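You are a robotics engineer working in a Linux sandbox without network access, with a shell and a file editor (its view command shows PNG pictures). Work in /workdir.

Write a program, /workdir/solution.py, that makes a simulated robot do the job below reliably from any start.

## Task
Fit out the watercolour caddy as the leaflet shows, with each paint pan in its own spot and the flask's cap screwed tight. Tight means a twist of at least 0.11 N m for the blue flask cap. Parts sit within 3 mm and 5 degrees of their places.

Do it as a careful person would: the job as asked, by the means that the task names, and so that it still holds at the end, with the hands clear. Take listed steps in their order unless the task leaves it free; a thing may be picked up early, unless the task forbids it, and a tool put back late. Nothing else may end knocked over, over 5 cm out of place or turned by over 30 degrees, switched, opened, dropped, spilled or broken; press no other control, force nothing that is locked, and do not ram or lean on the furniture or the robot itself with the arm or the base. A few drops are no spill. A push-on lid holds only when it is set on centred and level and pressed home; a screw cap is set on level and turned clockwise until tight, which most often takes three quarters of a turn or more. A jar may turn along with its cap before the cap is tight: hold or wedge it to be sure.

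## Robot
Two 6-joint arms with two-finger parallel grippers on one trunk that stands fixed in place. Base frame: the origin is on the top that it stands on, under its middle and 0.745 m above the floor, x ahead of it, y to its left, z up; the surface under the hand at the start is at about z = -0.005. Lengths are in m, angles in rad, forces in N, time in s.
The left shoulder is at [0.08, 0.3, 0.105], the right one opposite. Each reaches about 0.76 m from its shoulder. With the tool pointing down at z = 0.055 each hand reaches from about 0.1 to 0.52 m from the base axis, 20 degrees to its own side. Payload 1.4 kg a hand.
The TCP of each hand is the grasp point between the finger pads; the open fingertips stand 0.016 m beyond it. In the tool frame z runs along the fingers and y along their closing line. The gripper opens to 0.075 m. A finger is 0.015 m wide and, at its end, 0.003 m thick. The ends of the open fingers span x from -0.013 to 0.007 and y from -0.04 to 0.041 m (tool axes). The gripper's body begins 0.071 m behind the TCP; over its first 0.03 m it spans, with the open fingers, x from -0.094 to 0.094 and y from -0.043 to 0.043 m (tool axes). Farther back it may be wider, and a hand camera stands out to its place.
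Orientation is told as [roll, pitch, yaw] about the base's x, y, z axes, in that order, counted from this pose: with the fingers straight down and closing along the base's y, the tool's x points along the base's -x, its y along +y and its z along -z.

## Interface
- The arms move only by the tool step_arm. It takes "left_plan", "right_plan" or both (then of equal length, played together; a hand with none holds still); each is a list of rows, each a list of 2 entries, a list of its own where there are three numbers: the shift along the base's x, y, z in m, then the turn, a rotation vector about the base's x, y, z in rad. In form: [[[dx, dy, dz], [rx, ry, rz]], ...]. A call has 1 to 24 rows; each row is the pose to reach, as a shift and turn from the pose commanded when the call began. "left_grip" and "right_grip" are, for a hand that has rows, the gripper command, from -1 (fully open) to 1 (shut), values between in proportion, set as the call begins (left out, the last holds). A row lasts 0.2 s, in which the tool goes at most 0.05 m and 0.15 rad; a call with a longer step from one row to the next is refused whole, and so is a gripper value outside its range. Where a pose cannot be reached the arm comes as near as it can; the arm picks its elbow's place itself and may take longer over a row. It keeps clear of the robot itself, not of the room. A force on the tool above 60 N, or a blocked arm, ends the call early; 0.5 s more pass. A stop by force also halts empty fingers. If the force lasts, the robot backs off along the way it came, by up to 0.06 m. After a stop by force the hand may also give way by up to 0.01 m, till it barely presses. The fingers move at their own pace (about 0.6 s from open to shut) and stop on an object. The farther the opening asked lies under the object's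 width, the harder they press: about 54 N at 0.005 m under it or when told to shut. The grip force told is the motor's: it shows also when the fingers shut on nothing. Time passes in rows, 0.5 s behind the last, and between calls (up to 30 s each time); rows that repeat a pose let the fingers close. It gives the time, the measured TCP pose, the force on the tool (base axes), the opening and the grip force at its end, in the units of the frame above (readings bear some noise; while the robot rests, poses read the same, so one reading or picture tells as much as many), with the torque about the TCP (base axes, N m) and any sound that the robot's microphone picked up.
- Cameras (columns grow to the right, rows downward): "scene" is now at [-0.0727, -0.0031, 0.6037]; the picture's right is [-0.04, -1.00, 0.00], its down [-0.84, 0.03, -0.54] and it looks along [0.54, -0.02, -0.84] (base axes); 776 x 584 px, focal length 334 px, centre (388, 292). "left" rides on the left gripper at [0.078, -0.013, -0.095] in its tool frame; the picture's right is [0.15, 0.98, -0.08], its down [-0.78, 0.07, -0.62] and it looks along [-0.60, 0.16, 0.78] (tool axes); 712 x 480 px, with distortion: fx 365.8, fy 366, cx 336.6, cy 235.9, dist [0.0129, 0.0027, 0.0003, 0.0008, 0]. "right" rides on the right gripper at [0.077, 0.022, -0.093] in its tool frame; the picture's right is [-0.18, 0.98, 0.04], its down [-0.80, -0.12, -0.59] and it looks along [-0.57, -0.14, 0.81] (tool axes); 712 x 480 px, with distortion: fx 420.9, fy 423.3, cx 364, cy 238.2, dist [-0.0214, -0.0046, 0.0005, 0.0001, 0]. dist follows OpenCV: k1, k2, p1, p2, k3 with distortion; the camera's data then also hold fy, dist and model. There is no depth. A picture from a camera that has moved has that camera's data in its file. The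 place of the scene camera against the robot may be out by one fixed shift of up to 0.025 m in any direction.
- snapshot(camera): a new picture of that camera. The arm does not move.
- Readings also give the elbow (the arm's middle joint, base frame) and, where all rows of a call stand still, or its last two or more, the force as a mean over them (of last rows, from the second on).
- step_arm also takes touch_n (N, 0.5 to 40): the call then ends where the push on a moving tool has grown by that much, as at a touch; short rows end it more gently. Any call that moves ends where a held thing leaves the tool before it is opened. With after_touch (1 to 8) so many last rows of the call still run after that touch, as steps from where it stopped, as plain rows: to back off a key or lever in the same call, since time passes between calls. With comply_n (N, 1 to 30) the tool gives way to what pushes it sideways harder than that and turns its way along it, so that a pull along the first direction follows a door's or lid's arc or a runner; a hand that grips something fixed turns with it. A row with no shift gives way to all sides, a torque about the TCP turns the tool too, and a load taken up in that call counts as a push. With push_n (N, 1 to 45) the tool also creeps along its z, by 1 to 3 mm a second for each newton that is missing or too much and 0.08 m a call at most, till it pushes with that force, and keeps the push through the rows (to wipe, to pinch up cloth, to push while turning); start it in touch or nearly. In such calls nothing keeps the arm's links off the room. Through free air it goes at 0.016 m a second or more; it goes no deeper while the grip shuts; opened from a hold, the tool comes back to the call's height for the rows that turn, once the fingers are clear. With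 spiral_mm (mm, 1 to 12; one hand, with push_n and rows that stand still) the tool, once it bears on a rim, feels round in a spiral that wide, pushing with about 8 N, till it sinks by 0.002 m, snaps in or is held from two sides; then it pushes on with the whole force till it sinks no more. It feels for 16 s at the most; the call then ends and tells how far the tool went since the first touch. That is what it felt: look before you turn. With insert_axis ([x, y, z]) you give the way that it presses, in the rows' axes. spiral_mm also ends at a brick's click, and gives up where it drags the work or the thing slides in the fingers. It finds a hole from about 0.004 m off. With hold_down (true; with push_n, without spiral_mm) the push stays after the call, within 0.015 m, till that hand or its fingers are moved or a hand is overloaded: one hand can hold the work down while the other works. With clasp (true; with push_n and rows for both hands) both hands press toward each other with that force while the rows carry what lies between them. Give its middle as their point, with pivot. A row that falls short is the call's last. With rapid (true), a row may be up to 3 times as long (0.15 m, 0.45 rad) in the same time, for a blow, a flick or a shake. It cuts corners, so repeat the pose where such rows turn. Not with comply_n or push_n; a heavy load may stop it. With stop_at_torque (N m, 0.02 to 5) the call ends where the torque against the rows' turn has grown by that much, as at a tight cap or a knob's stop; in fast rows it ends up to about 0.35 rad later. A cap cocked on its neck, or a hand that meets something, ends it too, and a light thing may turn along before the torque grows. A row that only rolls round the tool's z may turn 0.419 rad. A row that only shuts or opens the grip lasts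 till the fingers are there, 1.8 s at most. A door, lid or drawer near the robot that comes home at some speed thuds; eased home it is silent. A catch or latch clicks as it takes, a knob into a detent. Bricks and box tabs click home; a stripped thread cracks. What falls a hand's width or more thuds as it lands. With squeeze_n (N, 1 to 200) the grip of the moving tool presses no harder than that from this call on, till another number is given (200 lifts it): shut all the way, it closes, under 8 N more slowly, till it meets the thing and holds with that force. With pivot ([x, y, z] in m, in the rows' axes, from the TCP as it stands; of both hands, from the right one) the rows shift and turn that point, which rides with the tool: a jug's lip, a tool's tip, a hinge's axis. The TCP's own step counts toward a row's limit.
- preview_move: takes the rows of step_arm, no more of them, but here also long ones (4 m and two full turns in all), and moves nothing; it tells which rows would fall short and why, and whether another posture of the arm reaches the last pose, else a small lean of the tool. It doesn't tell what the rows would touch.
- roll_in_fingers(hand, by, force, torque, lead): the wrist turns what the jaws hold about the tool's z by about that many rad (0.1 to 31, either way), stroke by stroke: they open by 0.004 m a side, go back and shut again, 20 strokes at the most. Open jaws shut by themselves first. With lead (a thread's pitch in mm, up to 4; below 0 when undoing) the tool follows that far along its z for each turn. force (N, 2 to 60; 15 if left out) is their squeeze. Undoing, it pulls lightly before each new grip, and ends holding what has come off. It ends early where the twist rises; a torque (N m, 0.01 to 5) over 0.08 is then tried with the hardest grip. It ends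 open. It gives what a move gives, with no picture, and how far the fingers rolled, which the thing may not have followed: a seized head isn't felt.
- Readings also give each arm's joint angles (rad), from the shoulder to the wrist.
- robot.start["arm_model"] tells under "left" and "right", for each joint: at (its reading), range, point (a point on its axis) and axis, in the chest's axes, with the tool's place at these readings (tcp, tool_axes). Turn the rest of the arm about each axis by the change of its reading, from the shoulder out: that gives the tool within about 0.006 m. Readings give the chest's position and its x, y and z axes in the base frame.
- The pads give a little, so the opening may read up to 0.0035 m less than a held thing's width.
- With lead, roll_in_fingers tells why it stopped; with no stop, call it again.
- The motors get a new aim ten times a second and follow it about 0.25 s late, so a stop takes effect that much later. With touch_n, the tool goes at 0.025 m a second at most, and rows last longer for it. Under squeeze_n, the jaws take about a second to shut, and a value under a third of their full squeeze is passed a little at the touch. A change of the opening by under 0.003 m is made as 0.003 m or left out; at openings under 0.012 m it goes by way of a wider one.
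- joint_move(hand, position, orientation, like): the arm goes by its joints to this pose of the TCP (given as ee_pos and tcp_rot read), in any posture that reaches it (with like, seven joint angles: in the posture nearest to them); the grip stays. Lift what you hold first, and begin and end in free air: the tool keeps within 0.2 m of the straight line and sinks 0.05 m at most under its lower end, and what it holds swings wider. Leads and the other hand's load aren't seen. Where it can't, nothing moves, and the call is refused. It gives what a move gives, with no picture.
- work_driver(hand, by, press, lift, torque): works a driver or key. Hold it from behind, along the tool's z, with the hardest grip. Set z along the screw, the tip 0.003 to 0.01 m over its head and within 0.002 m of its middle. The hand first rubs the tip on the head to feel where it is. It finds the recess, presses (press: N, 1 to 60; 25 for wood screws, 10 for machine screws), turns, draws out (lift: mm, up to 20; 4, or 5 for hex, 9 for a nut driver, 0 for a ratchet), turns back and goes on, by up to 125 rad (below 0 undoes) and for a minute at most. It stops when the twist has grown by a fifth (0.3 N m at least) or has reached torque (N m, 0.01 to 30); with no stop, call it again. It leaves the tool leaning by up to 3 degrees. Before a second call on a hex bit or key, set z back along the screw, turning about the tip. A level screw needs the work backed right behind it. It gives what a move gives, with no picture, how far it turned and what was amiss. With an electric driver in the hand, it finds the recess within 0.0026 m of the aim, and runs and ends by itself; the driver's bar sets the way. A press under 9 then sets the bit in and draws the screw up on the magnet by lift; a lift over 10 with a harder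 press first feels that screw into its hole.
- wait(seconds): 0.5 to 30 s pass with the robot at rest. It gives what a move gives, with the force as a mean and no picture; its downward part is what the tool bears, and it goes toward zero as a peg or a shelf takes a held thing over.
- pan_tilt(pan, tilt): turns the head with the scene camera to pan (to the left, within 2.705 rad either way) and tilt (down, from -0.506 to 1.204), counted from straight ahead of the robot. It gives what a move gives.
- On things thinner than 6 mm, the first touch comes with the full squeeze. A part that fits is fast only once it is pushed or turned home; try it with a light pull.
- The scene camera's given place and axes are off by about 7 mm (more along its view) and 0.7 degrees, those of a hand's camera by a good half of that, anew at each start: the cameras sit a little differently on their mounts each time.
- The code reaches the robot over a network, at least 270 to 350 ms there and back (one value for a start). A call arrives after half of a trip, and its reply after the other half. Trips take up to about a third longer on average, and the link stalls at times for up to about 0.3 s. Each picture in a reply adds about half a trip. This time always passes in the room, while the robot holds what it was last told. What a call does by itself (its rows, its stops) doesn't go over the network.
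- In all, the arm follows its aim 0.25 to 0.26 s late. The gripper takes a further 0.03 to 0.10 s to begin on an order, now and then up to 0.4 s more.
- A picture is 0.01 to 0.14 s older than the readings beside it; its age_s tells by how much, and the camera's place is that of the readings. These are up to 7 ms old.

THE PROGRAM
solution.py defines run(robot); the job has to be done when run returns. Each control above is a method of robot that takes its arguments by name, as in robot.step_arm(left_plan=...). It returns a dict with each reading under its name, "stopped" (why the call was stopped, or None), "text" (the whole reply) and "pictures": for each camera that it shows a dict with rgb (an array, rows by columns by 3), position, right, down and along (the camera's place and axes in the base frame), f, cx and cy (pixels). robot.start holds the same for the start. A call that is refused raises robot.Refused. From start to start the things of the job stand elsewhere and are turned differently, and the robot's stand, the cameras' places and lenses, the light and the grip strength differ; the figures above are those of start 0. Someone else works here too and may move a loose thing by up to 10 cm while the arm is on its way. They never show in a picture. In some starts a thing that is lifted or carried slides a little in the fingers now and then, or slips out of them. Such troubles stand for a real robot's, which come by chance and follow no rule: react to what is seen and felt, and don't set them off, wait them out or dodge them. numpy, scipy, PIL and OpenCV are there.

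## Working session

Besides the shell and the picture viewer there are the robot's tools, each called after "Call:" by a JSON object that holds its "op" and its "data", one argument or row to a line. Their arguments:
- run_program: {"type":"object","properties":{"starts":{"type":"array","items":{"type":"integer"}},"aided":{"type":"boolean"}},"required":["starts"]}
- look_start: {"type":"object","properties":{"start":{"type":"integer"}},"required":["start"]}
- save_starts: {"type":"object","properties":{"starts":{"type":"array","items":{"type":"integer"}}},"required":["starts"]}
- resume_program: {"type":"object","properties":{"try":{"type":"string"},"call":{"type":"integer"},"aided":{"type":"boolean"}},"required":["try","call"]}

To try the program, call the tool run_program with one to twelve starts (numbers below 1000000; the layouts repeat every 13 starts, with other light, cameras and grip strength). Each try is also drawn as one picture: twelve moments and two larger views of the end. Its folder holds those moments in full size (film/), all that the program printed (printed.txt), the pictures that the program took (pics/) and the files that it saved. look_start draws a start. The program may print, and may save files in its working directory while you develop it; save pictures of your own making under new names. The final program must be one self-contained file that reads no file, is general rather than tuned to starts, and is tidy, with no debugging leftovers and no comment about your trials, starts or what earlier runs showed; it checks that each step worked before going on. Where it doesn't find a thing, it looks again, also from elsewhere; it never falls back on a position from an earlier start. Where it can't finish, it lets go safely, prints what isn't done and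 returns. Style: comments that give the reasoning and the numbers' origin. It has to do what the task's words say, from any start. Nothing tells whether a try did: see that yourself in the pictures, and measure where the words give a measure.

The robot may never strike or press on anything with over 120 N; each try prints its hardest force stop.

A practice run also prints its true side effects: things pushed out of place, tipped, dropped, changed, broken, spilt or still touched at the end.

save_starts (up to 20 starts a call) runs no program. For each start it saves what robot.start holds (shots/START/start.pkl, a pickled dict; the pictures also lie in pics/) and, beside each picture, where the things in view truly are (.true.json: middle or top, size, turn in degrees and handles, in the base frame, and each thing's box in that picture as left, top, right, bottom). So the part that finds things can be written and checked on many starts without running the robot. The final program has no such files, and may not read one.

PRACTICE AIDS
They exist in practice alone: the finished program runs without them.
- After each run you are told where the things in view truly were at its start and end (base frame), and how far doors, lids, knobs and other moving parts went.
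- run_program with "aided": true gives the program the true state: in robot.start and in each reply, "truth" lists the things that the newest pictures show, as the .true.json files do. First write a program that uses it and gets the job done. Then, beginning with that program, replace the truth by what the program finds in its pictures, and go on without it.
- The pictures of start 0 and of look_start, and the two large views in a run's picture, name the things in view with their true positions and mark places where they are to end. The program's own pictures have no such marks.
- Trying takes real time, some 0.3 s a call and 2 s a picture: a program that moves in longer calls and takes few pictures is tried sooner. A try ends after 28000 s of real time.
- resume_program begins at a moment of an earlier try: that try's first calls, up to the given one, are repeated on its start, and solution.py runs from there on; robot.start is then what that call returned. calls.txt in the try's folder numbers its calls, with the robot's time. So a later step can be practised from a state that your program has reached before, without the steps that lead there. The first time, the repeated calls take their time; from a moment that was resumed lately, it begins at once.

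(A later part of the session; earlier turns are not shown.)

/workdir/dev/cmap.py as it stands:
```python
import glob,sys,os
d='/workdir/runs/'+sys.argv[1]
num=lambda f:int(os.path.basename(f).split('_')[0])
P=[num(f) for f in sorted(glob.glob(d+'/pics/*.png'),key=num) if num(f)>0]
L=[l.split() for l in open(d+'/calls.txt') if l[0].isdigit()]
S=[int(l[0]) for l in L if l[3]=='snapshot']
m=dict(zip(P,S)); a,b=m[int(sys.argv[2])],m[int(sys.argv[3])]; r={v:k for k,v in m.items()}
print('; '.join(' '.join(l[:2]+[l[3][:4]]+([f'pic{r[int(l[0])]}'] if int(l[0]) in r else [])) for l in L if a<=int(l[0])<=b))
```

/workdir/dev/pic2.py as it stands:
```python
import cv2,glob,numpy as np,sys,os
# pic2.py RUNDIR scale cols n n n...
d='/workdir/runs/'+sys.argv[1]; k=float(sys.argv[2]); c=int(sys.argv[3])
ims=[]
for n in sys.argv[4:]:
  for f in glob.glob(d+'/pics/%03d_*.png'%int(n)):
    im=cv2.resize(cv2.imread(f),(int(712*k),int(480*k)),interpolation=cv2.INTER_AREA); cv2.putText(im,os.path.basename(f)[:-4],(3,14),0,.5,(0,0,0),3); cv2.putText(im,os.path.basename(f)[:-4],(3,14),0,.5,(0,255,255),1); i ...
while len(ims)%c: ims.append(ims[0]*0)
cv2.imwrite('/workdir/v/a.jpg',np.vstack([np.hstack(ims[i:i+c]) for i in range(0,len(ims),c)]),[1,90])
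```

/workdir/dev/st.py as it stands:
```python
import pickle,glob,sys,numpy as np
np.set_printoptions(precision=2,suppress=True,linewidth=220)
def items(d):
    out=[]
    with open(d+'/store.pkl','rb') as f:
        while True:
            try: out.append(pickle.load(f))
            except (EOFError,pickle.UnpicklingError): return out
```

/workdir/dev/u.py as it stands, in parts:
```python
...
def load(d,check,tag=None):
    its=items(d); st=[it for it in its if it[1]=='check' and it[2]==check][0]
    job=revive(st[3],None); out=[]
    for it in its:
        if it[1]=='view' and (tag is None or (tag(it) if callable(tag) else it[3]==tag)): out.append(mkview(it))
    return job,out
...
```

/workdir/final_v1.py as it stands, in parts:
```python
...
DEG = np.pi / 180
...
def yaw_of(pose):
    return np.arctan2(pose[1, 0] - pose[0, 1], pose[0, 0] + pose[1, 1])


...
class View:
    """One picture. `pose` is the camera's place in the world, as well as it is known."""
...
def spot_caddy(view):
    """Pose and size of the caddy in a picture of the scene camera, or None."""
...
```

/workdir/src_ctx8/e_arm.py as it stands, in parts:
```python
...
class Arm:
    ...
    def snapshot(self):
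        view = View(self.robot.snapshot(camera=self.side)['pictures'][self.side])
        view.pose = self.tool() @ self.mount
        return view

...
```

View /workdir/v/a.jpg

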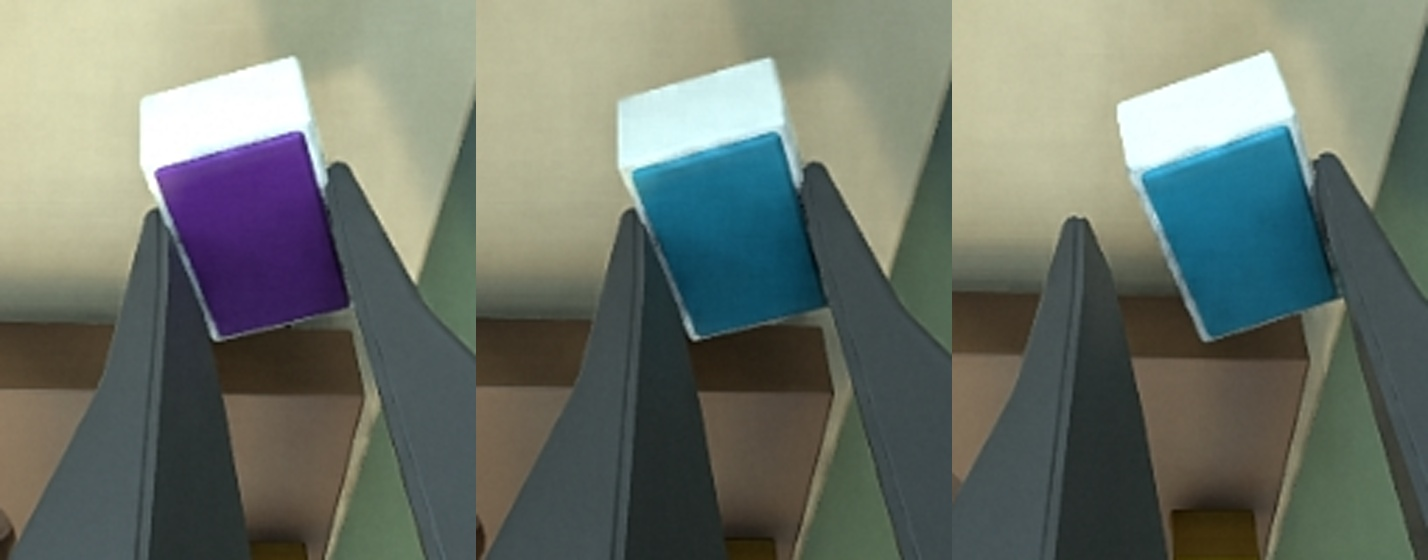

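```bash
cd /workdir/dev; ls ../runs/034_start88/pics | grep png | sort -n | sed 's/.png//;s/_left/l/;s/_right/r/' | awk '$0+0>560' | tr '\n' ' ' | cut -c1-1900
```

```text
561l 566r 572r 581l 589l 593l 603l 608r 616r 624l 633l 635l 644l 653l 655l 659r 661r 663r 665r 667r 669r 672r 674r 676r 678r 680r 682r 684r 686r 688r 690r 692r 694r 697l 699l 701l 704l 706l 708l 710l 713l 715l 717l 719l 721l 723l 726l 728l 730l 732l 734l 736l 738l 740l 742l 744l 746l 749r 751r 753r 755r 757r 759r 761r 764r 766r 768r 770r 772r 774r 776r 778r 780r 782r 784r 786r 788r 790r 792r 794r 796r 798r 800r 803r 805r 807r 809r 811r 813r 815r 817r 819r 821r 823r 825r 827r 830l 832l 834l 836l 838l 840l 842l 845l 847l 849l 852l 857l 859l 861l 863l 865l 867l 869l 871l 873l 876l 878l 880l 882l 884l 889r 891r 893r 895r 897r 899r 901r 903r 905r 907r 909r 912r 914r 916r 918r 920r 922r 924r 926r 929r 931r 933r 935r 937r 939r 941r 943r 945r 947r 949r 951r 954r 956r 959r 961r 964l 966l 968l 970l 972l 975l 977l 979l 981l 983l 985l 987l 989l 991l 993l 995l 997l 999l 1001l 1003l 1005l 1007l 1009l 1011l 1013l 1015l 1017l 1019l 1023r 1025r 1027r 1029r 1031r 1033r 1035r 1037r 1039r 1041r 1043r 1045r 1047r 1049r 1051r 1053r 1055r 1057r 1059r 1061r 1064l 1069l 1071l 1075l 1080r 1082r 1084r 1086r 1088r 1090r 1092r 1094r 1096r 1098r 1100r 1102r 1104r 1106r 1108r 1110r 1112r 1114r 1116r 1118r 1121l 1123l 1125l 1127l 1129l 1132l 1134l 1136l 1138l 1140l 1142l 1145l 1147l 1149l 1151l 1153l 1155l 1157l 1159l 1161l 1163l 1165l 1167l 1169l 1171l 1175l 1177l 1179l 1182r 1184r 1186r 1188r 1190r 1192r 1194r 1196r 1198r 1200r 1202r 1204r 1206r 1208r 1210r 1212r 1214r 1216r 1218r 1220r 1222r 1224r 1226r 1229r 1231r 1233r 1235r 1237r 1239r 1241r 1243r 1245r 1247r 1249r 1251r 1253r 1256r 1258r 1261l 1263l 1265l 1267l 1269l 1271l 1273l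 1276l 1278l 1280l 1282l 1284l 1289l 1291l 1293l 1296l 1298l 1300l 1303l 1305l 1307l 1309l 1311l 1313l 1315l 1317l 1320r 1322r 1324r 1326r 1328r 1330r 1332r 1334r 1336r 1338r 1340r 1342r 1344r 1346r 1348r 1350r 1352r 1354r 1356r 1359r 1361r 1363r 1365r 1367r 1369r 1371
```

```bash
cd /workdir/dev; python3 pic2.py 034_start88 .52 4 603 608 616 624 633 635 644 653 655 659 661 1064; python3 cmap.py 034_start88 624 653
```

```text
570 1195.5 snap pic624; 571 1197.3 step; 572 1198.8 step; 573 1200.2 step; 574 1202.0 step; 575 1203.5 step; 576 1204.6 step; 577 1206.4 step; 578 1210.1 step; 579 1210.5 snap pic633; 580 1212.3 step; 581 1212.7 snap pic635; 582 1215.5 step; 583 1219.4 step; 584 1220.5 step; 585 1221.7 step; 586 1224.0 step; 587 1229.1 step; 588 1233.5 step; 589 1233.9 snap pic644; 590 1236.0 step; 591 1237.4 step; 592 1238.5 step; 593 1241.8 step; 594 1242.8 step; 595 1244.0 step; 596 1246.0 step; 597 1252.0 step; 598 1252.3 snap pic653
```

View /workdir/v/a.jpg

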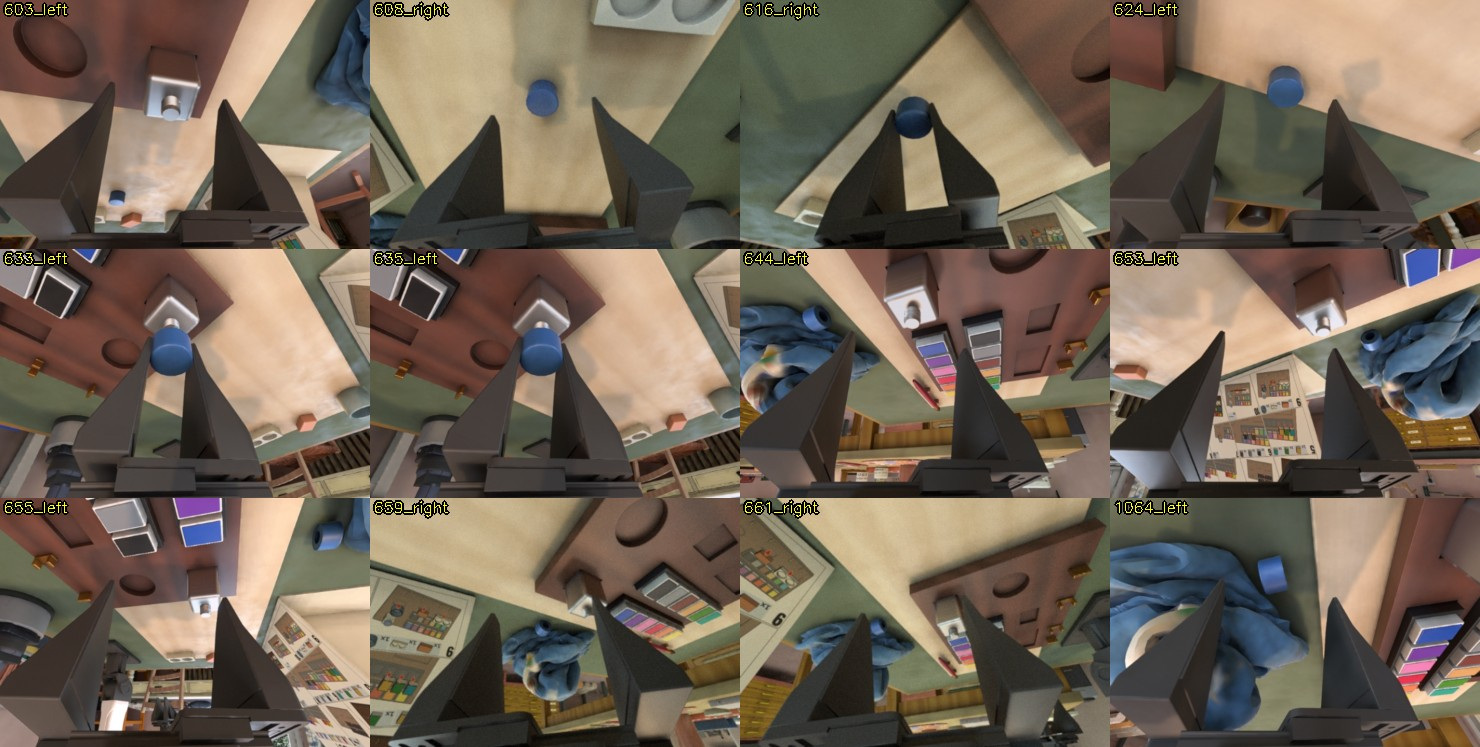

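```bash
cd /workdir; cat > solution.py <<'EOF'
def run(robot):
    s = robot.start
    print(s['text'][:300])
    for cam in ('left', 'scene'):
        r = robot.snapshot(camera=cam)
        print([t for t in r.get('truth', []) if 'flask' in t['name']])
EOF
```

```text
(no output)
```

Call:
{"op": "resume_program", "data": {
  "try": "034_start88",
  "call": 583,
  "aided": true
}}

```text
start 88: the program ran to its end; ended at 1221 s after 2 calls; force stops 0; side effects: wj paints cap is still touched; picture: runs/036_start88/film.png
truly, at the start (base frame, m): walnut watercolour caddy middle [0.275, 0.174, 0.02], turned -86.0 degrees; black pan rack middle [0.425, 0.176, 0.01], turned 94.0 degrees; black pan rack middle [0.448, -0.163, 0.01], turned -86.0 degrees; yellow paint pan middle [0.206, 0.356, 0.01], turned 58.0 degrees; red paint pan middle [0.27, -0.098, 0.01], turned -93.0 degrees; pink paint pan middle [0.341, 0.409, 0.01], turned 122.0 degrees; purple paint pan middle [0.288, 0.358, 0.01], turned 70.0 degrees; blue paint pan middle [0.389, -0.169, 0.01], turned 128.0 degrees; teal paint pan middle [0.32, -0.118, 0.01], turned -175.0 degrees; green paint pan middle [0.328, -0.167, 0.01], turned -92.0 degrees; beige paint pan middle [0.375, -0.114, 0.01], turned 69.0 degrees; brown paint pan middle [0.265, -0.155, 0.01], turned -128.0 degrees; grey paint pan middle [0.361, 0.365, 0.01], turned 63.0 degrees; square water flask middle [0.369, -0.253, 0.036], turned 74.0 degrees; small rinsing cup middle [0.461, -0.285, 0.022], turned -55.0 degrees; twin mixing dish middle [0.269, -0.301, 0.011], turned 7.0 degrees
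truly, at the end (base frame, m): walnut watercolour caddy middle [0.276, 0.174, 0.02], turned -86.0 degrees; black pan rack middle [0.35, 0.228, 0.025], turned 94.0 degrees; black pan rack middle [0.289, 0.224, 0.025], turned -86.0 degrees; yellow paint pan middle [0.345, 0.298, 0.036], turned 94.0 degrees; orange paint pan middle [0.347, 0.27, 0.036], turned -85.0 degrees; red paint pan middle [0.349, 0.243, 0.036], turned -86.0 degrees; pink paint pan middle [0.351, 0.214, 0.036], turned 94.0 degrees; purple paint pan middle [0.353, 0.187, 0.036], turned -86.0 degrees; blue paint pan middle [0.355, 0.159, 0.036], turned 94.0 degrees; teal paint pan middle [0.284, 0.294, 0.036], turned 94.0 degrees; green paint pan middle [0.286, 0.266, 0.036], turned -86.0 degrees; beige paint pan middle [0.288, 0.238, 0.036], turned 94.0 degrees; brown paint pan middle [0.289, 0.21, 0.036], turned -86.0 degrees; grey paint pan middle [0.292, 0.182, 0.036], turned -86.0 degrees; black paint pan middle [0.294, 0.154, 0.036], turned -86.0 degrees; square water flask middle [0.354, 0.077, 0.043], turned -175.0 degrees
time_s: 1219.4
left_ee_pos: [0.3572, 0.0853, 0.0961]
left_tcp_rot: [-0.011, 0.04, -2.489]
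left_wrist_force: [-1.2, 0.0, 6.1]
left_moment: [-0.02, 0.07, -0.02]
left_opening: 0.0269
left_grasp_force: 21.6
left_joint angles: [0.763, 0.332, 0.0, 1.559, 1.255, 1.613, -1.724]
left_elbow: [0.1361, 0.227, 0
[{'name': 'square water flask', 'centre': [0.354, 0.077, 0.043], 'size': [0.037, 0.037, 0.069], 'yaw': -175.0, 'tilt': 0, 'foot_top_z': [0.009, 0.078]}]
[{'name': 'square water flask', 'centre': [0.354, 0.077, 0.043], 'size': [0.037, 0.037, 0.069], 'yaw': -175.0, 'tilt': 0, 'foot_top_z': [0.009, 0.078]}]
```

```bash
cd /workdir; cp final_v1.py solution.py; python3 - <<'EOF'
import cv2,glob,numpy as np,json
fa=sorted(glob.glob('/workdir/runs/036_start88/pics/*left.png'))[-1]
fs=['/workdir/runs/034_start88/pics/633_left.png','/workdir/runs/034_start88/pics/635_left.png',fa]
for f in fs+['/workdir/runs/034_start88/pics/644_left.png']: print(json.load(open(f[:-3]+'json'))['position'])
cv2.imwrite('/workdir/v/a.jpg',np.hstack([cv2.resize(cv2.imread(i)[40:290,250:410],None,fx=2.8,fy=2.8,interpolation=cv2.INTER_CUBIC) for i in fs]))
EOF
grep -h "PRESSED cap" runs/0[23]*/notes.txt | cut -c1-120; grep -h "STAGE cap.*look" runs/0[23]*/notes.txt | cut -c1-120
```

```text
[0.4091, 0.1389, 0.2132]
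[0.4098, 0.1399, 0.2055]
[0.4081, 0.1384, 0.1947]
[0.326, -0.0185, 0.1844]
[489] PRESSED cap (0, 0) [-0.7  0.5  1.4 -1.  -1.5  0.7] [0.1 0.3 3. ]
[548] PRESSED cap (0, 0) [-0.6 -0.6  4.   5.1  1.7 -1.7] [ 0.9 -0.7  5.2]
[673] PRESSED cap (0, 0) [-1.2  0.5  1.3  2.3 -1.5  0.8] [0.8 0.7 3.8]
[642] PRESSED cap (0, 0) [-0.9  0.9  3.9  0.7  1.3  6.1] [-1.  -0.5  5. ]
[558] PRESSED cap (0, 0) [-0.9  0.1  2.5 14.5  1.9  1.1] [-1.4 -0.4  6.9]
[608] PRESSED cap (0, 0) [-1.9 -0.3  5.  20.2 10.5 -6.3] [1.  0.8 5.7]
[576] PRESSED cap (0, 0) [-3.1  1.7 11.4 22.1 25.3 -2.7] [ 0.7 -1.   6.7]
[587] PRESSED cap (0, 0) [-1.   0.7  3.3  8.7 13.5 -5.4] [ 0.1 -1.7  3.3]
[557] PRESSED cap (0, 0) [  0.1   0.4   3.    8.6   9.1 -12. ] [1.5 0.5 6.8]
[571] PRESSED cap (0, 0) [  2.3  -1.8  11.2  -7.2 -38.8  -4.7] [0.1 0.1 8.7]
[578] PRESSED cap (0, 0) [  3.9   0.9  10.5   1.6 -43.4  -1.8] [-0.4 -1.   7.9]
[586] PRESSED cap (0, 0) [  0.2   0.9   4.1  -3.1 -18.1  -5.2] [-0.8 -0.2  4.1]
[615] PRESSED cap (0, 0) [-0.5  0.2  2.3 -3.2  5.1 -1.5] [-0.2  0.   5. ]
[584] PRESSED cap (0, 0) [ -2.5  -0.7   8.7 -21.6  16.2  -0.3] [-0.3 -0.2  4.2]
[594] PRESSED cap (0, 0) [ -3.   -0.5   8.6 -19.4  20.3  -1.3] [0.1 0.7 5.2]
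[600] PRESSED cap (0, 0) [-0.  -0.4  0.6 -5.6  1.9  7.6] [-0.6  0.1  4. ]
[1177] PRESSED cap (0, 0) [-2.4  1.7 10.3 23.4 10.7  6.4] [0.2 0.  6.7]
[1182] PRESSED cap (0, 0) [ 0.8 -0.4  2.8  7.8  0.8  2.5] [ 0.2 -0.2  4.6]
[808] PRESSED cap (0, 0) [-3.7  1.3  9.3 24.9 22.7  9.6] [-0.6 -0.6  6.2]
[815] PRESSED cap (0, 0) [-2.7  1.   8.9 18.2 26.   7.4] [1.8 0.5 6.8]
[822] PRESSED cap (0, 0) [-0.9 -1.4  1.3  1.   9.3  5.5] [ 0.8 -0.7  5.3]
[558] PRESSED cap (0, 0) [-2.8 -2.2  2.8  0.8 13.2 13.4] [-2.8 -2.   4.9]
[606] PRESSED cap (0, 0) [-1.1  2.2  7.5 19.6  7.1  4.7] [-1.3 -0.2  6.7]
[613] PRESSED cap (0, 0) [-1.7  1.3  8.6 19.7  8.8  4.8] [-0.6 -1.5  8.3]
[619] PRESSED cap (0, 0) [ 0.6  0.3  3.8  7.8 -4.2  3.7] [-0.3 -0.3  4.4]
[556] PRESSED cap (0, 0) [  2.6  -0.9  11.8  -0.2 -33.4   4.4] [-1.9 -1.5  4.3]
[563] PRESSED cap (0, 0) [  3.1   0.6  12.    5.3 -36.8   7.8] [-0.1  0.1  6.9]
[568] PRESSED cap (0, 0) [  2.1   0.3  11.8   1.7 -33.9   4.9] [-0.7 -0.9  6.5]
[573] PRESSED cap (0, 0) [  1.3   0.4  12.    3.9 -32.9   0.1] [-0.2  0.2  6.3]
[607] PRESSED cap (0, 0) [-0.9 -0.3  3.9 -6.1  4.9 -0.1] [-0.1  1.2  6.2]
[603] PRESSED cap (0, 0) [-0.4 -0.6  2.7 -6.6  4.   4. ] [ 0.8 -0.5  5.4]
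[680] PRESSED cap (0, 0) [0.3 0.7 3.  6.6 1.3 7.3] [ 0.  -0.7  3.8]
[638] STAGE cap left (0, 0) (0, 0) look [ 0.2  0.1 17.7] ('TRUE', array([ 0.9,  0.8, 18. ]), 1) [0.8 0.1 0.2]
[555] STAGE cap left (0, 0) (0, 0) look [-0.3  0.1 18.7] ('TRUE', array([-0.2,  1.2, 18.4]), 2) [ 0.  -0.4  0.1]
[602] STAGE cap right (0, 0) (0, 0) look [ 1.4 -0.7 16.6] ('TRUE', array([ 1.6, -0.6, 16.5]), 1) [-0.9 -1.5  0.2]
[570] STAGE cap right (0, -0.25) (0, 0) look [ 2.4 -2.2 19.7] ('TRUE', array([ 2.9, -1.8, 20.2]), 1) [2.3 1.7 0.5]
[581] STAGE cap right (0, -0.25) (0, 0) look [ 2.2 -2.5 17.8] ('TRUE', array([ 2.9, -1.8, 18.2]), 1) [1.4 1.6 0.3]
[554] STAGE cap right (0, 0) (0, 0) look [ 0.6 -0.6 18.3] ('TRUE', array([ 0.6, -0.4, 18.1]), 1) [-0.2 -0.8 -0.3]
[568] STAGE cap right (0, 0.25) (0, 0) look [ 0.3  0.5 18. ] None [0.2 0.8 0. ]
[575] STAGE cap right (0, 0.25) (0, 0) look [-1.2 -0.6 18.7] None [-0.9 -1.1 -1.2]
[583] STAGE cap right (0, 0.25) (0, 0) look [ 1.2 -1.  15.4] None [-0.3  0.  -0.9]
[613] STAGE cap right (0, 0) (0, 0) look [ 0.6 -1.6 17.6] None [-0.5  1.5  0.7]
[579] STAGE cap right (0, -0.25) (0, 0) look [ 0.3 -2.1 15.8] None [-0.1  0.2 -0.2]
[589] STAGE cap right (0, -0.25) (0, 0) look [ 0.2 -1.7 14.6] None [2.1 1.2 1.7]
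[598] STAGE cap right (0, -0.25) (0, 0) look [-0.6  0.8 16.7] None [ 0.3 -0.7 -0.7]
[1175] STAGE cap right (0, 0) (0, 0) look [ 1.1 -0.5 19.1] ('TRUE', array([ 1.9, -0.7, 18.7]), 1) [ 0.2 -0.5 -0.2]
[1180] STAGE cap right (0, 0) (0, 0) look [ 0.6  0.2 16.8] ('TRUE', array([ 1.6,  0.2, 16.7]), 1) [-0.3 -0.6 -0.7]
[803] STAGE cap right (0, -0.25) (0, 0) look [ 0.6 -1.6 11.9] ('TRUE', array([-0.3, -0.4, 13. ]), 1) [1.7 1.5 0.7]
[813] STAGE cap right (0, -0.25) (0, 0) look [-0.3 -0.8 16.1] ('TRUE', array([-1.4,  0.5, 17. ]), 2) [-0.5 -1.4 -1.6]
[820] STAGE cap right (0, -0.25) (0, 0) look [-0.  -0.1 15.7] ('TRUE', array([-1.4,  0.5, 16. ]), 1) [ 0.5 -0.1 -0.5]
[556] STAGE cap right (0, -0.25) (0, 0) look [-0.1 -1.5 12.9] ('TRUE', array([ 0.4, -1.3, 11.8]), 0) [0.8 0.1 1.8]
[604] STAGE cap left (0, 0) (0, 0) look [ 1.  -0.2 19.9] ('TRUE', array([ 3.6,  2.1, 22.7]), 1) [-0.4  1.  -0.6]
[611] STAGE cap left (0, 0) (0, 0) look [ 0.5 -0.1 19.6] ('TRUE', array([ 1.5,  1.2, 20.7]), 0) [-0.4 -0.5 -0.3]
[617] STAGE cap left (0, 0) (0, 0) look [ 0.7 -0.4 18.9] ('TRUE', array([ 1.5,  0.2, 19.7]), 1) [0.4 0.7 0. ]
[554] STAGE cap right (0, 0.25) (0, 0) look [ 0.6 -0.4 18.5] None [0.8 1.4 0.8]
[561] STAGE cap right (0, 0.25) (0, 0) look [ 1.1  0.6 18.6] None [-0.2 -0.3 -0.8]
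[566] STAGE cap right (0, 0.25) (0, 0) look [ 0.3 -1.  19.5] None [ 1.4 -0.2 -0.9]
[571] STAGE cap right (0, 0.25) (0, 0) look [ 0.1 -0.7 18.9] None [-0.5  0.1 -0.1]
[605] STAGE cap left (0, 0) (0, 0) look [ 0.4 -1.3 20.3] None [-0.2  0.5 -0.4]
[600] STAGE cap left (0, 0) (0, 0) look [-2.2 -2.  18.2] ('TRUE', array([-3.8, -2.3, 18.6]), 3) [-0.2 -0.3 -1. ]
[678] STAGE cap left (0, 0, 0) (0, 0) look [ 1.4  0.3 18.9] ('TRUE', array([ 1.1,  1.8, 19.5]), 2) [-1.1 -0.2 -0.8]
```

View /workdir/v/a.jpg

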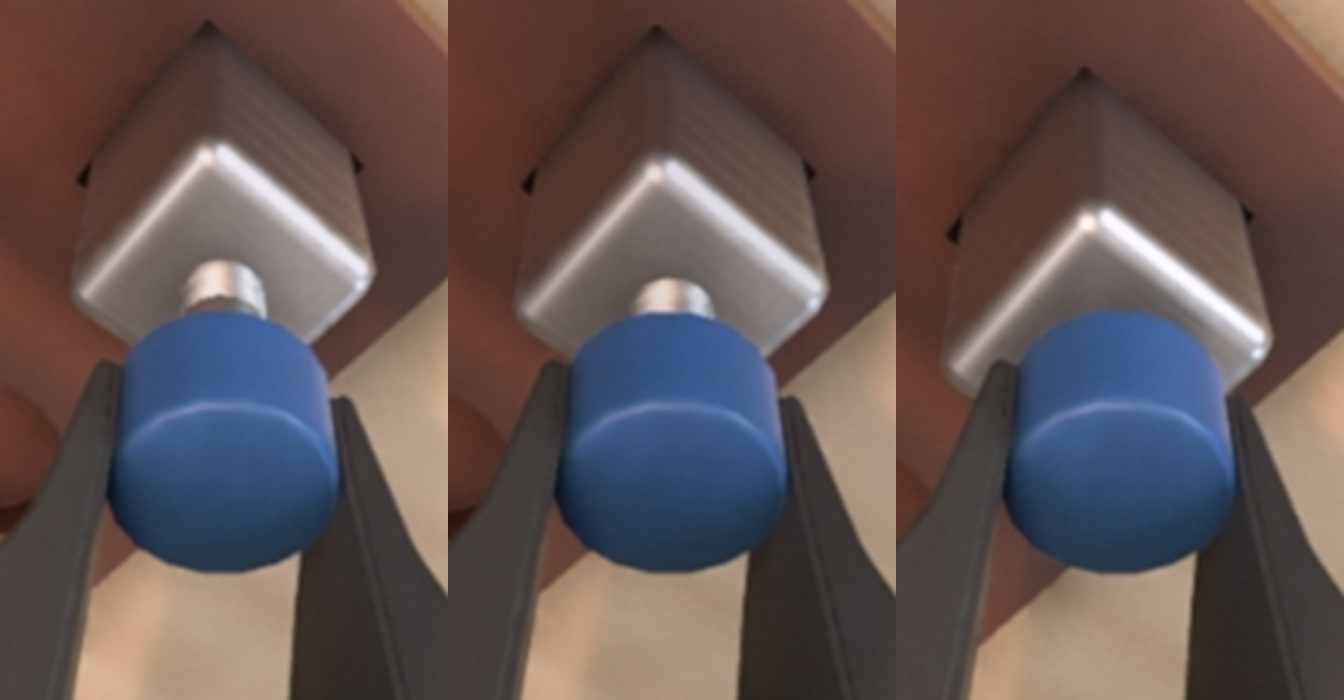

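```bash
cd /workdir; grep -h "stray .* pan" runs/029*/notes.txt runs/032*/notes.txt | awk '{print $NF}' | sort -n | uniq -c | tr '\n' ' '; cat > solution.py <<'EOF'
def run(robot):
    def show(tag):
        r = robot.snapshot(camera='right')
        t = [t for t in r.get('truth', []) if 'teal' in t['name']]
        print(tag, r['time_s'], r['right_ee_pos'], r['right_opening'], t and (t[0]['centre'], t[0]['tilt'], t[0]['yaw']))
    def go(*rows, **k):
        robot.step_arm(right_plan=[[list(r), [0, 0, 0]] for r in rows], **k)
    show('open')
    go((0, 0, .004), (0, 0, .008), (0, 0, .012)); show('up')
    for i in range(4):
        robot.wait(seconds=3); show('wait')
    go((0, 0, -.006), (0, 0, -.012), (0, 0, -.018), (0, 0, -.018)); show('dip')
    go((0, 0, .006), (0, 0, .012), (0, 0, .018)); show('up')
EOF
```

```text
      2 -1.1       3 -1.0      24 -0.9      42 -0.8      35 -0.7      12 -0.6       8 -0.5       1 -0.3 
```

Call:
{"op": "resume_program", "data": {
  "try": "034_start89",
  "call": 387,
  "aided": true
}}

```text
start 89: the program crashed; ended at 835 s after 1 calls; force stops 0; side effects: wj paints teal is still touched; picture: runs/037_start89/film.png
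truly, at the start (base frame, m): walnut watercolour caddy middle [0.287, 0.103, 0.018], turned -96.0 degrees; black pan rack middle [0.434, 0.098, 0.009], turned 77.0 degrees; black pan rack middle [0.378, -0.248, 0.009], turned 85.0 degrees; yellow paint pan middle [0.27, 0.368, 0.009], turned -161.0 degrees; orange paint pan middle [0.266, -0.223, 0.009], turned 168.0 degrees; red paint pan middle [0.218, -0.169, 0.009], turned -93.0 degrees; pink paint pan middle [0.324, 0.381, 0.009], turned -135.0 degrees; purple paint pan middle [0.208, -0.225, 0.009], turned 58.0 degrees; blue paint pan middle [0.409, 0.286, 0.009], turned -122.0 degrees; teal paint pan middle [0.316, -0.173, 0.009], turned -113.0 degrees; green paint pan middle [0.269, 0.289, 0.009], turned 53.0 degrees; beige paint pan middle [0.311, -0.216, 0.009], turned 132.0 degrees; brown paint pan middle [0.35, 0.281, 0.009], turned 137.0 degrees; grey paint pan middle [0.274, -0.166, 0.009], turned 3.0 degrees; black paint pan middle [0.401, 0.385, 0.009], turned -65.0 degrees; square water flask middle [0.32, -0.29, 0.032], turned -103.0 degrees
truly, at the end (base frame, m): walnut watercolour caddy middle [0.288, 0.104, 0.018], turned -96.0 degrees; black pan rack middle [0.362, 0.14, 0.023], turned -96.0 degrees; black pan rack middle [0.307, 0.146, 0.023], turned -96.0 degrees; yellow paint pan middle [0.368, 0.202, 0.032], turned -96.0 degrees; orange paint pan middle [0.366, 0.177, 0.032], turned -96.0 degrees; red paint pan middle [0.363, 0.152, 0.032], turned -96.0 degrees; pink paint pan middle [0.36, 0.128, 0.032], turned 84.0 degrees; purple paint pan middle [0.358, 0.102, 0.032], turned -96.0 degrees; blue paint pan middle [0.355, 0.078, 0.032], turned 84.0 degrees; teal paint pan middle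 [0.19, -0.074, 0.01], turned 16.0 degrees; green paint pan middle [0.269, 0.289, 0.009], turned 53.0 degrees; beige paint pan middle [0.311, -0.216, 0.009], turned 132.0 degrees; brown paint pan middle [0.35, 0.281, 0.009], turned 137.0 degrees; grey paint pan middle [0.274, -0.166, 0.009], turned 3.0 degrees; black paint pan middle [0.402, 0.385, 0.009], turned -65.0 degrees; square water flask middle [0.32, -0.29, 0.032], turned -103.0 degrees
Traceback (most recent call last):
  File "solution.py", line 8, in run
    show('open')
    ~~~~^^^^^^^^
  File "solution.py", line 5, in show
    print(tag, r['time_s'], r['right_ee_pos'], r['right_opening'], t and (t[0]['centre'], t[0]['tilt'], t[0]['yaw']))
               ~^^^^^^^^^^
KeyError: 'time_s'
```

```bash
cd /workdir; cat > solution.py <<'EOF'
def run(robot):
    def show(tag, r):
        t = [t for t in robot.snapshot(camera='right').get('truth', []) if 'teal' in t['name']]
        print(tag, r['time_s'], r['right_ee_pos'], r['right_opening'], r['right_wrist_force'], t and (t[0]['centre'], t[0]['tilt'], t[0]['yaw']))
    def go(*rows, **k):
        return robot.step_arm(right_plan=[[list(r), [0, 0, 0]] for r in rows], **k)
    show('open', robot.start)
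    show('up', go((0, 0, .004), (0, 0, .008), (0, 0, .012)))
    for i in range(4):
        show('wait', robot.wait(seconds=3))
    show('dip', go((0, 0, -.006), (0, 0, -.012), (0, 0, -.018), (0, 0, -.018)))
    show('up', go((0, 0, .006), (0, 0, .012), (0, 0, .018)))
EOF
```

```text
(no output)
```

Call:
{"op": "resume_program", "data": {
  "try": "034_start89",
  "call": 387,
  "aided": true
}}

```text
start 89: the program ran to its end; ended at 858 s after 15 calls; force stops 0; side effects: wj paints teal is still touched; picture: runs/038_start89/film.png
truly, at the start (base frame, m): walnut watercolour caddy middle [0.287, 0.103, 0.018], turned -96.0 degrees; black pan rack middle [0.434, 0.098, 0.009], turned 77.0 degrees; black pan rack middle [0.378, -0.248, 0.009], turned 85.0 degrees; yellow paint pan middle [0.27, 0.368, 0.009], turned -161.0 degrees; orange paint pan middle [0.266, -0.223, 0.009], turned 168.0 degrees; red paint pan middle [0.218, -0.169, 0.009], turned -93.0 degrees; pink paint pan middle [0.324, 0.381, 0.009], turned -135.0 degrees; purple paint pan middle [0.208, -0.225, 0.009], turned 58.0 degrees; blue paint pan middle [0.409, 0.286, 0.009], turned -122.0 degrees; teal paint pan middle [0.316, -0.173, 0.009], turned -113.0 degrees; green paint pan middle [0.269, 0.289, 0.009], turned 53.0 degrees; beige paint pan middle [0.311, -0.216, 0.009], turned 132.0 degrees; brown paint pan middle [0.35, 0.281, 0.009], turned 137.0 degrees; grey paint pan middle [0.274, -0.166, 0.009], turned 3.0 degrees; black paint pan middle [0.401, 0.385, 0.009], turned -65.0 degrees; square water flask middle [0.32, -0.29, 0.032], turned -103.0 degrees
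truly, at the end (base frame, m): walnut watercolour caddy middle [0.288, 0.104, 0.018], turned -96.0 degrees; black pan rack middle [0.362, 0.14, 0.023], turned -96.0 degrees; black pan rack middle [0.307, 0.146, 0.023], turned -96.0 degrees; yellow paint pan middle [0.368, 0.202, 0.032], turned -96.0 degrees; orange paint pan middle [0.366, 0.177, 0.032], turned -96.0 degrees; red paint pan middle [0.363, 0.152, 0.032], turned -96.0 degrees; pink paint pan middle [0.36, 0.128, 0.032], turned 84.0 degrees; purple paint pan middle [0.358, 0.102, 0.032], turned -96.0 degrees; blue paint pan middle [0.355, 0.078, 0.032], turned 84.0 degrees; teal paint pan middle [0.19, -0.073, 0.016], turned 18.0 degrees; green paint pan middle [0.269, 0.289, 0.009], turned 53.0 degrees; beige paint pan middle [0.311, -0.216, 0.009], turned 132.0 degrees; brown paint pan middle [0.35, 0.281, 0.009], turned 137.0 degrees; grey paint pan middle [0.274, -0.166, 0.009], turned 3.0 degrees; black paint pan middle [0.402, 0.385, 0.009], turned -65.0 degrees; square water flask middle [0.32, -0.29, 0.032], turned -103.0 degrees
open 834.5 [0.1934, -0.0742, 0.0291] 0.0285 [0.8, 0.4, 0.1] ([0.19, -0.074, 0.01], 4, 16.0)
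up 836.5 [0.1935, -0.074, 0.0364] 0.0285 [-0.1, -0.5, -0.3] ([0.19, -0.073, 0.017], 4, 16.0)
wait 840.8 [0.1935, -0.074, 0.0364] 0.0285 [-0.5, -0.2, -1.7] ([0.19, -0.073, 0.017], 4, 17.0)
wait 845.0 [0.1935, -0.074, 0.0364] 0.0285 [0.3, -0.3, -1.3] ([0.19, -0.073, 0.017], 4, 17.0)
wait 849.4 [0.1935, -0.074, 0.0364] 0.0285 [0.0, -0.4, -0.7] ([0.19, -0.073, 0.017], 3, 17.0)
wait 853.6 [0.1935, -0.074, 0.0364] 0.0285 [0.2, -0.1, -0.2] ([0.19, -0.073, 0.017], 3, 18.0)
dip 855.8 [0.1941, -0.0719, 0.0288] 0.0285 [-0.5, -0.8, 0.8] ([0.19, -0.072, 0.01], 4, 18.0)
up 857.7 [0.1928, -0.0742, 0.036] 0.0285 [0.3, -0.6, 0.1] ([0.19, -0.073, 0.016], 3, 18.0)
```

```bash
cd /workdir; cat > solution.py <<'EOF'
def run(robot):
    def show(tag, r):
        t = [t for t in robot.snapshot(camera='right').get('truth', []) if 'teal' in t['name']]
        print(tag, r['time_s'], r['right_ee_pos'], r['right_opening'], r['right_wrist_force'], t and (t[0]['centre'], t[0]['tilt'], t[0]['yaw']))
    def go(*rows, **k):
        return robot.step_arm(right_plan=[[list(r), [0, 0, 0]] for r in rows], **k)
    show('dip', go((0, 0, -.003), (0, 0, -.006), (0, 0, -.009), (0, 0, -.009)))
    show('up', go((0, 0, .006), (0, 0, .012), (0, 0, .021)))
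    show('dip', go((0, 0, -.006), (0, 0, -.012), (0, 0, -.021), (0, 0, -.021)))
    show('wide', go((0, 0, 0), right_grip=-0.5))
    show('up', go((0, 0, .006), (0, 0, .012), (0, 0, .021)))
    show('shake', go(*[(0, 0, .015 * (i % 2)) for i in range(1, 13)]))
    show('shake', go(*[(0.02 * (i % 2), 0, 0) for i in range(1, 13)]))
EOF
```

```text
(no output)
```

Call:
{"op": "resume_program", "data": {
  "try": "034_start89",
  "call": 387,
  "aided": true
}}

```text
start 89: the program ran to its end; ended at 852 s after 14 calls; force stops 0; side effects: wj paints teal is still touched; picture: runs/039_start89/film.png
truly, at the start (base frame, m): walnut watercolour caddy middle [0.287, 0.103, 0.018], turned -96.0 degrees; black pan rack middle [0.434, 0.098, 0.009], turned 77.0 degrees; black pan rack middle [0.378, -0.248, 0.009], turned 85.0 degrees; yellow paint pan middle [0.27, 0.368, 0.009], turned -161.0 degrees; orange paint pan middle [0.266, -0.223, 0.009], turned 168.0 degrees; red paint pan middle [0.218, -0.169, 0.009], turned -93.0 degrees; pink paint pan middle [0.324, 0.381, 0.009], turned -135.0 degrees; purple paint pan middle [0.208, -0.225, 0.009], turned 58.0 degrees; blue paint pan middle [0.409, 0.286, 0.009], turned -122.0 degrees; teal paint pan middle [0.316, -0.173, 0.009], turned -113.0 degrees; green paint pan middle [0.269, 0.289, 0.009], turned 53.0 degrees; beige paint pan middle [0.311, -0.216, 0.009], turned 132.0 degrees; brown paint pan middle [0.35, 0.281, 0.009], turned 137.0 degrees; grey paint pan middle [0.274, -0.166, 0.009], turned 3.0 degrees; black paint pan middle [0.401, 0.385, 0.009], turned -65.0 degrees; square water flask middle [0.32, -0.29, 0.032], turned -103.0 degrees
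truly, at the end (base frame, m): walnut watercolour caddy middle [0.288, 0.104, 0.018], turned -96.0 degrees; black pan rack middle [0.362, 0.14, 0.023], turned -96.0 degrees; black pan rack middle [0.307, 0.146, 0.023], turned -96.0 degrees; yellow paint pan middle [0.368, 0.202, 0.032], turned -96.0 degrees; orange paint pan middle [0.366, 0.177, 0.032], turned -96.0 degrees; red paint pan middle [0.363, 0.152, 0.032], turned -96.0 degrees; pink paint pan middle [0.36, 0.128, 0.032], turned 84.0 degrees; purple paint pan middle [0.358, 0.102, 0.032], turned -96.0 degrees; blue paint pan middle [0.355, 0.078, 0.032], turned 84.0 degrees; teal paint pan middle [0.178, -0.078, 0.019], turned 18.0 degrees; green paint pan middle [0.269, 0.289, 0.009], turned 53.0 degrees; beige paint pan middle [0.311, -0.216, 0.009], turned 132.0 degrees; brown paint pan middle [0.35, 0.281, 0.009], turned 137.0 degrees; grey paint pan middle [0.274, -0.166, 0.009], turned 3.0 degrees; black paint pan middle [0.402, 0.385, 0.009], turned -65.0 degrees; square water flask middle [0.32, -0.29, 0.032], turned -103.0 degrees
dip 836.1 [0.1935, -0.0735, 0.0285] 0.0285 [-0.5, -0.4, 5.4] ([0.19, -0.074, 0.01], 5, 17.0)
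up 838.1 [0.1933, -0.0746, 0.0359] 0.0285 [-0.5, -0.1, -1.8] ([0.19, -0.074, 0.016], 3, 17.0)
dip 840.2 [0.1941, -0.0715, 0.0285] 0.0285 [-0.7, -0.4, 6.0] ([0.191, -0.072, 0.01], 5, 17.0)
wide 842.3 [0.1938, -0.0718, 0.029] 0.0566 [-0.1, -0.6, 0.9] ([0.177, -0.075, 0.01], 3, 18.0)
up 844.2 [0.193, -0.0749, 0.0355] 0.0566 [0.0, -0.3, -1.3] ([0.176, -0.077, 0.016], 2, 18.0)
shake 847.9 [0.1946, -0.0719, 0.0441] 0.0566 [0.5, 0.5, 0.9] ([0.177, -0.075, 0.025], 3, 18.0)
shake 851.6 [0.1948, -0.0737, 0.0384] 0.0566 [2.1, 1.2, 0.2] ([0.178, -0.078, 0.019], 2, 18.0)
```

```bash
cd /workdir; cat > solution.py <<'EOF'
def run(robot):
    def show(tag, r):
        t = [t for t in robot.snapshot(camera='right').get('truth', []) if 'teal' in t['name']]
        print(tag, r['time_s'], r['right_ee_pos'], r['right_opening'], r['right_wrist_force'], t and (t[0]['centre'], t[0]['tilt'], t[0]['yaw']))
    def go(*rows, **k):
        return robot.step_arm(right_plan=[[list(r), [0, 0, 0]] for r in rows], **k)
    show('up', go((0, 0, .006), (0, 0, .012), (0, 0, .021)))
    show('full', go((0, 0, 0), right_grip=-1))
    show('wait', robot.wait(seconds=3))
    show('shake', go(*[(0, 0, .045 * (i % 2)) for i in range(1, 13)]))
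    show('shake', go(*[(0.045 * (i % 2), 0, 0) for i in range(1, 13)]))
    show('roll', robot.step_arm(right_plan=[[[0, 0, 0], [0, 0, .4 * (i % 2)]] for i in range(1, 13)]))
    show('regrip', go((0, 0, 0), right_grip=1, squeeze_n=8))
    show('open', go((0, 0, 0), right_grip=0))
EOF
```

```text
(no output)
```

Call:
{"op": "resume_program", "data": {
  "try": "034_start89",
  "call": 387,
  "aided": true
}}

```text
start 89: the program ran to its end; ended at 861 s after 16 calls; force stops 0; side effects: none; picture: runs/040_start89/film.png
truly, at the start (base frame, m): walnut watercolour caddy middle [0.287, 0.103, 0.018], turned -96.0 degrees; black pan rack middle [0.434, 0.098, 0.009], turned 77.0 degrees; black pan rack middle [0.378, -0.248, 0.009], turned 85.0 degrees; yellow paint pan middle [0.27, 0.368, 0.009], turned -161.0 degrees; orange paint pan middle [0.266, -0.223, 0.009], turned 168.0 degrees; red paint pan middle [0.218, -0.169, 0.009], turned -93.0 degrees; pink paint pan middle [0.324, 0.381, 0.009], turned -135.0 degrees; purple paint pan middle [0.208, -0.225, 0.009], turned 58.0 degrees; blue paint pan middle [0.409, 0.286, 0.009], turned -122.0 degrees; teal paint pan middle [0.316, -0.173, 0.009], turned -113.0 degrees; green paint pan middle [0.269, 0.289, 0.009], turned 53.0 degrees; beige paint pan middle [0.311, -0.216, 0.009], turned 132.0 degrees; brown paint pan middle [0.35, 0.281, 0.009], turned 137.0 degrees; grey paint pan middle [0.274, -0.166, 0.009], turned 3.0 degrees; black paint pan middle [0.401, 0.385, 0.009], turned -65.0 degrees; square water flask middle [0.32, -0.29, 0.032], turned -103.0 degrees
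truly, at the end (base frame, m): walnut watercolour caddy middle [0.288, 0.104, 0.018], turned -96.0 degrees; black pan rack middle [0.362, 0.14, 0.023], turned -96.0 degrees; black pan rack middle [0.307, 0.146, 0.023], turned -96.0 degrees; yellow paint pan middle [0.368, 0.202, 0.032], turned -96.0 degrees; orange paint pan middle [0.366, 0.177, 0.032], turned -96.0 degrees; red paint pan middle [0.363, 0.152, 0.032], turned -96.0 degrees; pink paint pan middle [0.36, 0.128, 0.032], turned 84.0 degrees; purple paint pan middle [0.358, 0.102, 0.032], turned -96.0 degrees; blue paint pan middle [0.355, 0.078, 0.032], turned 84.0 degrees; teal paint pan middle [0.188, -0.073, 0.009], turned 32.0 degrees; green paint pan middle [0.269, 0.289, 0.009], turned 53.0 degrees; beige paint pan middle [0.311, -0.216, 0.009], turned 132.0 degrees; brown paint pan middle [0.35, 0.281, 0.009], turned 137.0 degrees; grey paint pan middle [0.274, -0.166, 0.009], turned 3.0 degrees; black paint pan middle [0.402, 0.385, 0.009], turned -65.0 degrees; square water flask middle [0.32, -0.29, 0.032], turned -103.0 degrees
up 835.9 [0.1929, -0.0741, 0.0452] 0.0285 [-0.3, -1.3, -0.5] ([0.19, -0.073, 0.026], 4, 16.0)
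full 837.6 [0.1935, -0.0739, 0.046] 0.0749 [0.3, 0.8, -0.6] ([0.167, -0.079, 0.027], 4, 16.0)
wait 842.0 [0.1935, -0.0739, 0.046] 0.0749 [-0.3, -0.7, -1.1] ([0.167, -0.079, 0.027], 4, 17.0)
shake 845.7 [0.1939, -0.0714, 0.0555] 0.0749 [-0.4, -0.8, 1.2] ([0.168, -0.078, 0.036], 4, 17.0)
shake 849.4 [0.1958, -0.0732, 0.0484] 0.0749 [0.6, 0.4, -0.7] ([0.17, -0.079, 0.03], 3, 17.0)
roll 853.1 [0.1933, -0.0753, 0.0507] 0.0749 [-0.2, -1.1, 0.0] ([0.167, -0.08, 0.032], 3, 18.0)
regrip 858.2 [0.193, -0.0749, 0.0504] 0.0203 [0.8, -0.7, 0.2] ([0.193, -0.073, 0.031], 3, 18.0)
open 859.9 [0.1929, -0.0749, 0.0505] 0.0374 [-0.4, -0.9, -1.3] ([0.188, -0.073, 0.009], 0, 32.0)
```

```bash
cd /workdir; cp final_v1.py solution.py; cd dev; cat > t48.py <<'EOF'
from u import *
import u,json
u.note=lambda *a:print('   ',*a)
def pic(f):
    p=json.load(open(f[:-3]+'json')); p['rgb']=cv2.imread(f)[:,:,::-1]; return p
num=lambda f:int(os.path.basename(f).split('_')[0])
for f in sorted(glob.glob('/workdir/runs/%s/pics/*scene.png'%sys.argv[1]),key=num)[1:]:
    r=spot_caddy(View(pic(f))); print(num(f),(r[0][:3,3]*1e3).round(1),round(yaw_of(r[0])/DEG,1),r[1])
EOF
python3 t48.py 034_start91 | head -30; ls ../runs/034_start90/pics | grep png | sort -n | sed 's/.png//;s/_left/l/;s/_right/r/' | tail -40 | tr '\n' ' '
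```

```text
    caddy in scene [ 0.6   0.31  0.13 -0.1   1.05] 0.8893814086914062 1.0
5 [307.1 126.6   0. ] -6.6 1.0500000000000003
    caddy in scene [ 0.6   0.31  0.13 -0.1   1.1 ] 0.8924375772476196 1.0
64 [324.4 132.4  -0. ] -6.6 1.1
    caddy in scene [ 0.61  0.31  0.13 -0.1   1.05] 0.8924000263214111 1.0
69 [307.1 126.6   0. ] -6.6 1.0500000000000003
    caddy in scene [ 0.61  0.31  0.13 -0.1   1.1 ] 0.8942469954490662 1.0
124 [324.2 132.3  -0. ] -6.6 1.1
    caddy in scene [ 0.6   0.31  0.13 -0.1   1.05] 0.8913585543632507 1.0
128 [307.  126.6   0. ] -6.6 1.0500000000000003
    caddy in scene [ 0.61  0.31  0.13 -0.1   1.1 ] 0.8978511691093445 1.0
180 [324.3 132.3  -0. ] -6.6 1.1
    caddy in scene [ 0.61  0.31  0.13 -0.1   1.05] 0.8950405716896057 1.0
184 [307.  126.5   0. ] -6.6 1.0500000000000003
    caddy in scene [ 0.61  0.31  0.13 -0.1   1.1 ] 0.8948354125022888 1.0
234 [324.3 132.3  -0. ] -6.6 1.1
    caddy in scene [ 0.61  0.31  0.13 -0.1   1.05] 0.8941184282302856 1.0
238 [307.1 126.6   0. ] -6.6 1.0500000000000003
    caddy in scene [ 0.61  0.31  0.13 -0.1   1.05] 0.8941778540611267 1.0
287 [307.  126.6   0. ] -6.6 1.0500000000000003
635r 641r 651l 736l 739r 747r 751r 763r 768l 770l 773l 777r 783r 791l 797l 800l 810l 815r 821r 825r 837r 842l 849l 851l 860l 862l 864l 870l 876l 878l 888l 890l 892l 894l 896l 899l 901l 903l 905l 910r 
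```

```bash
cd /workdir/dev; python3 pic2.py 034_start90 .7 3 851 860 862 864 870 878 888 890 892
```

```text
(no output)
```

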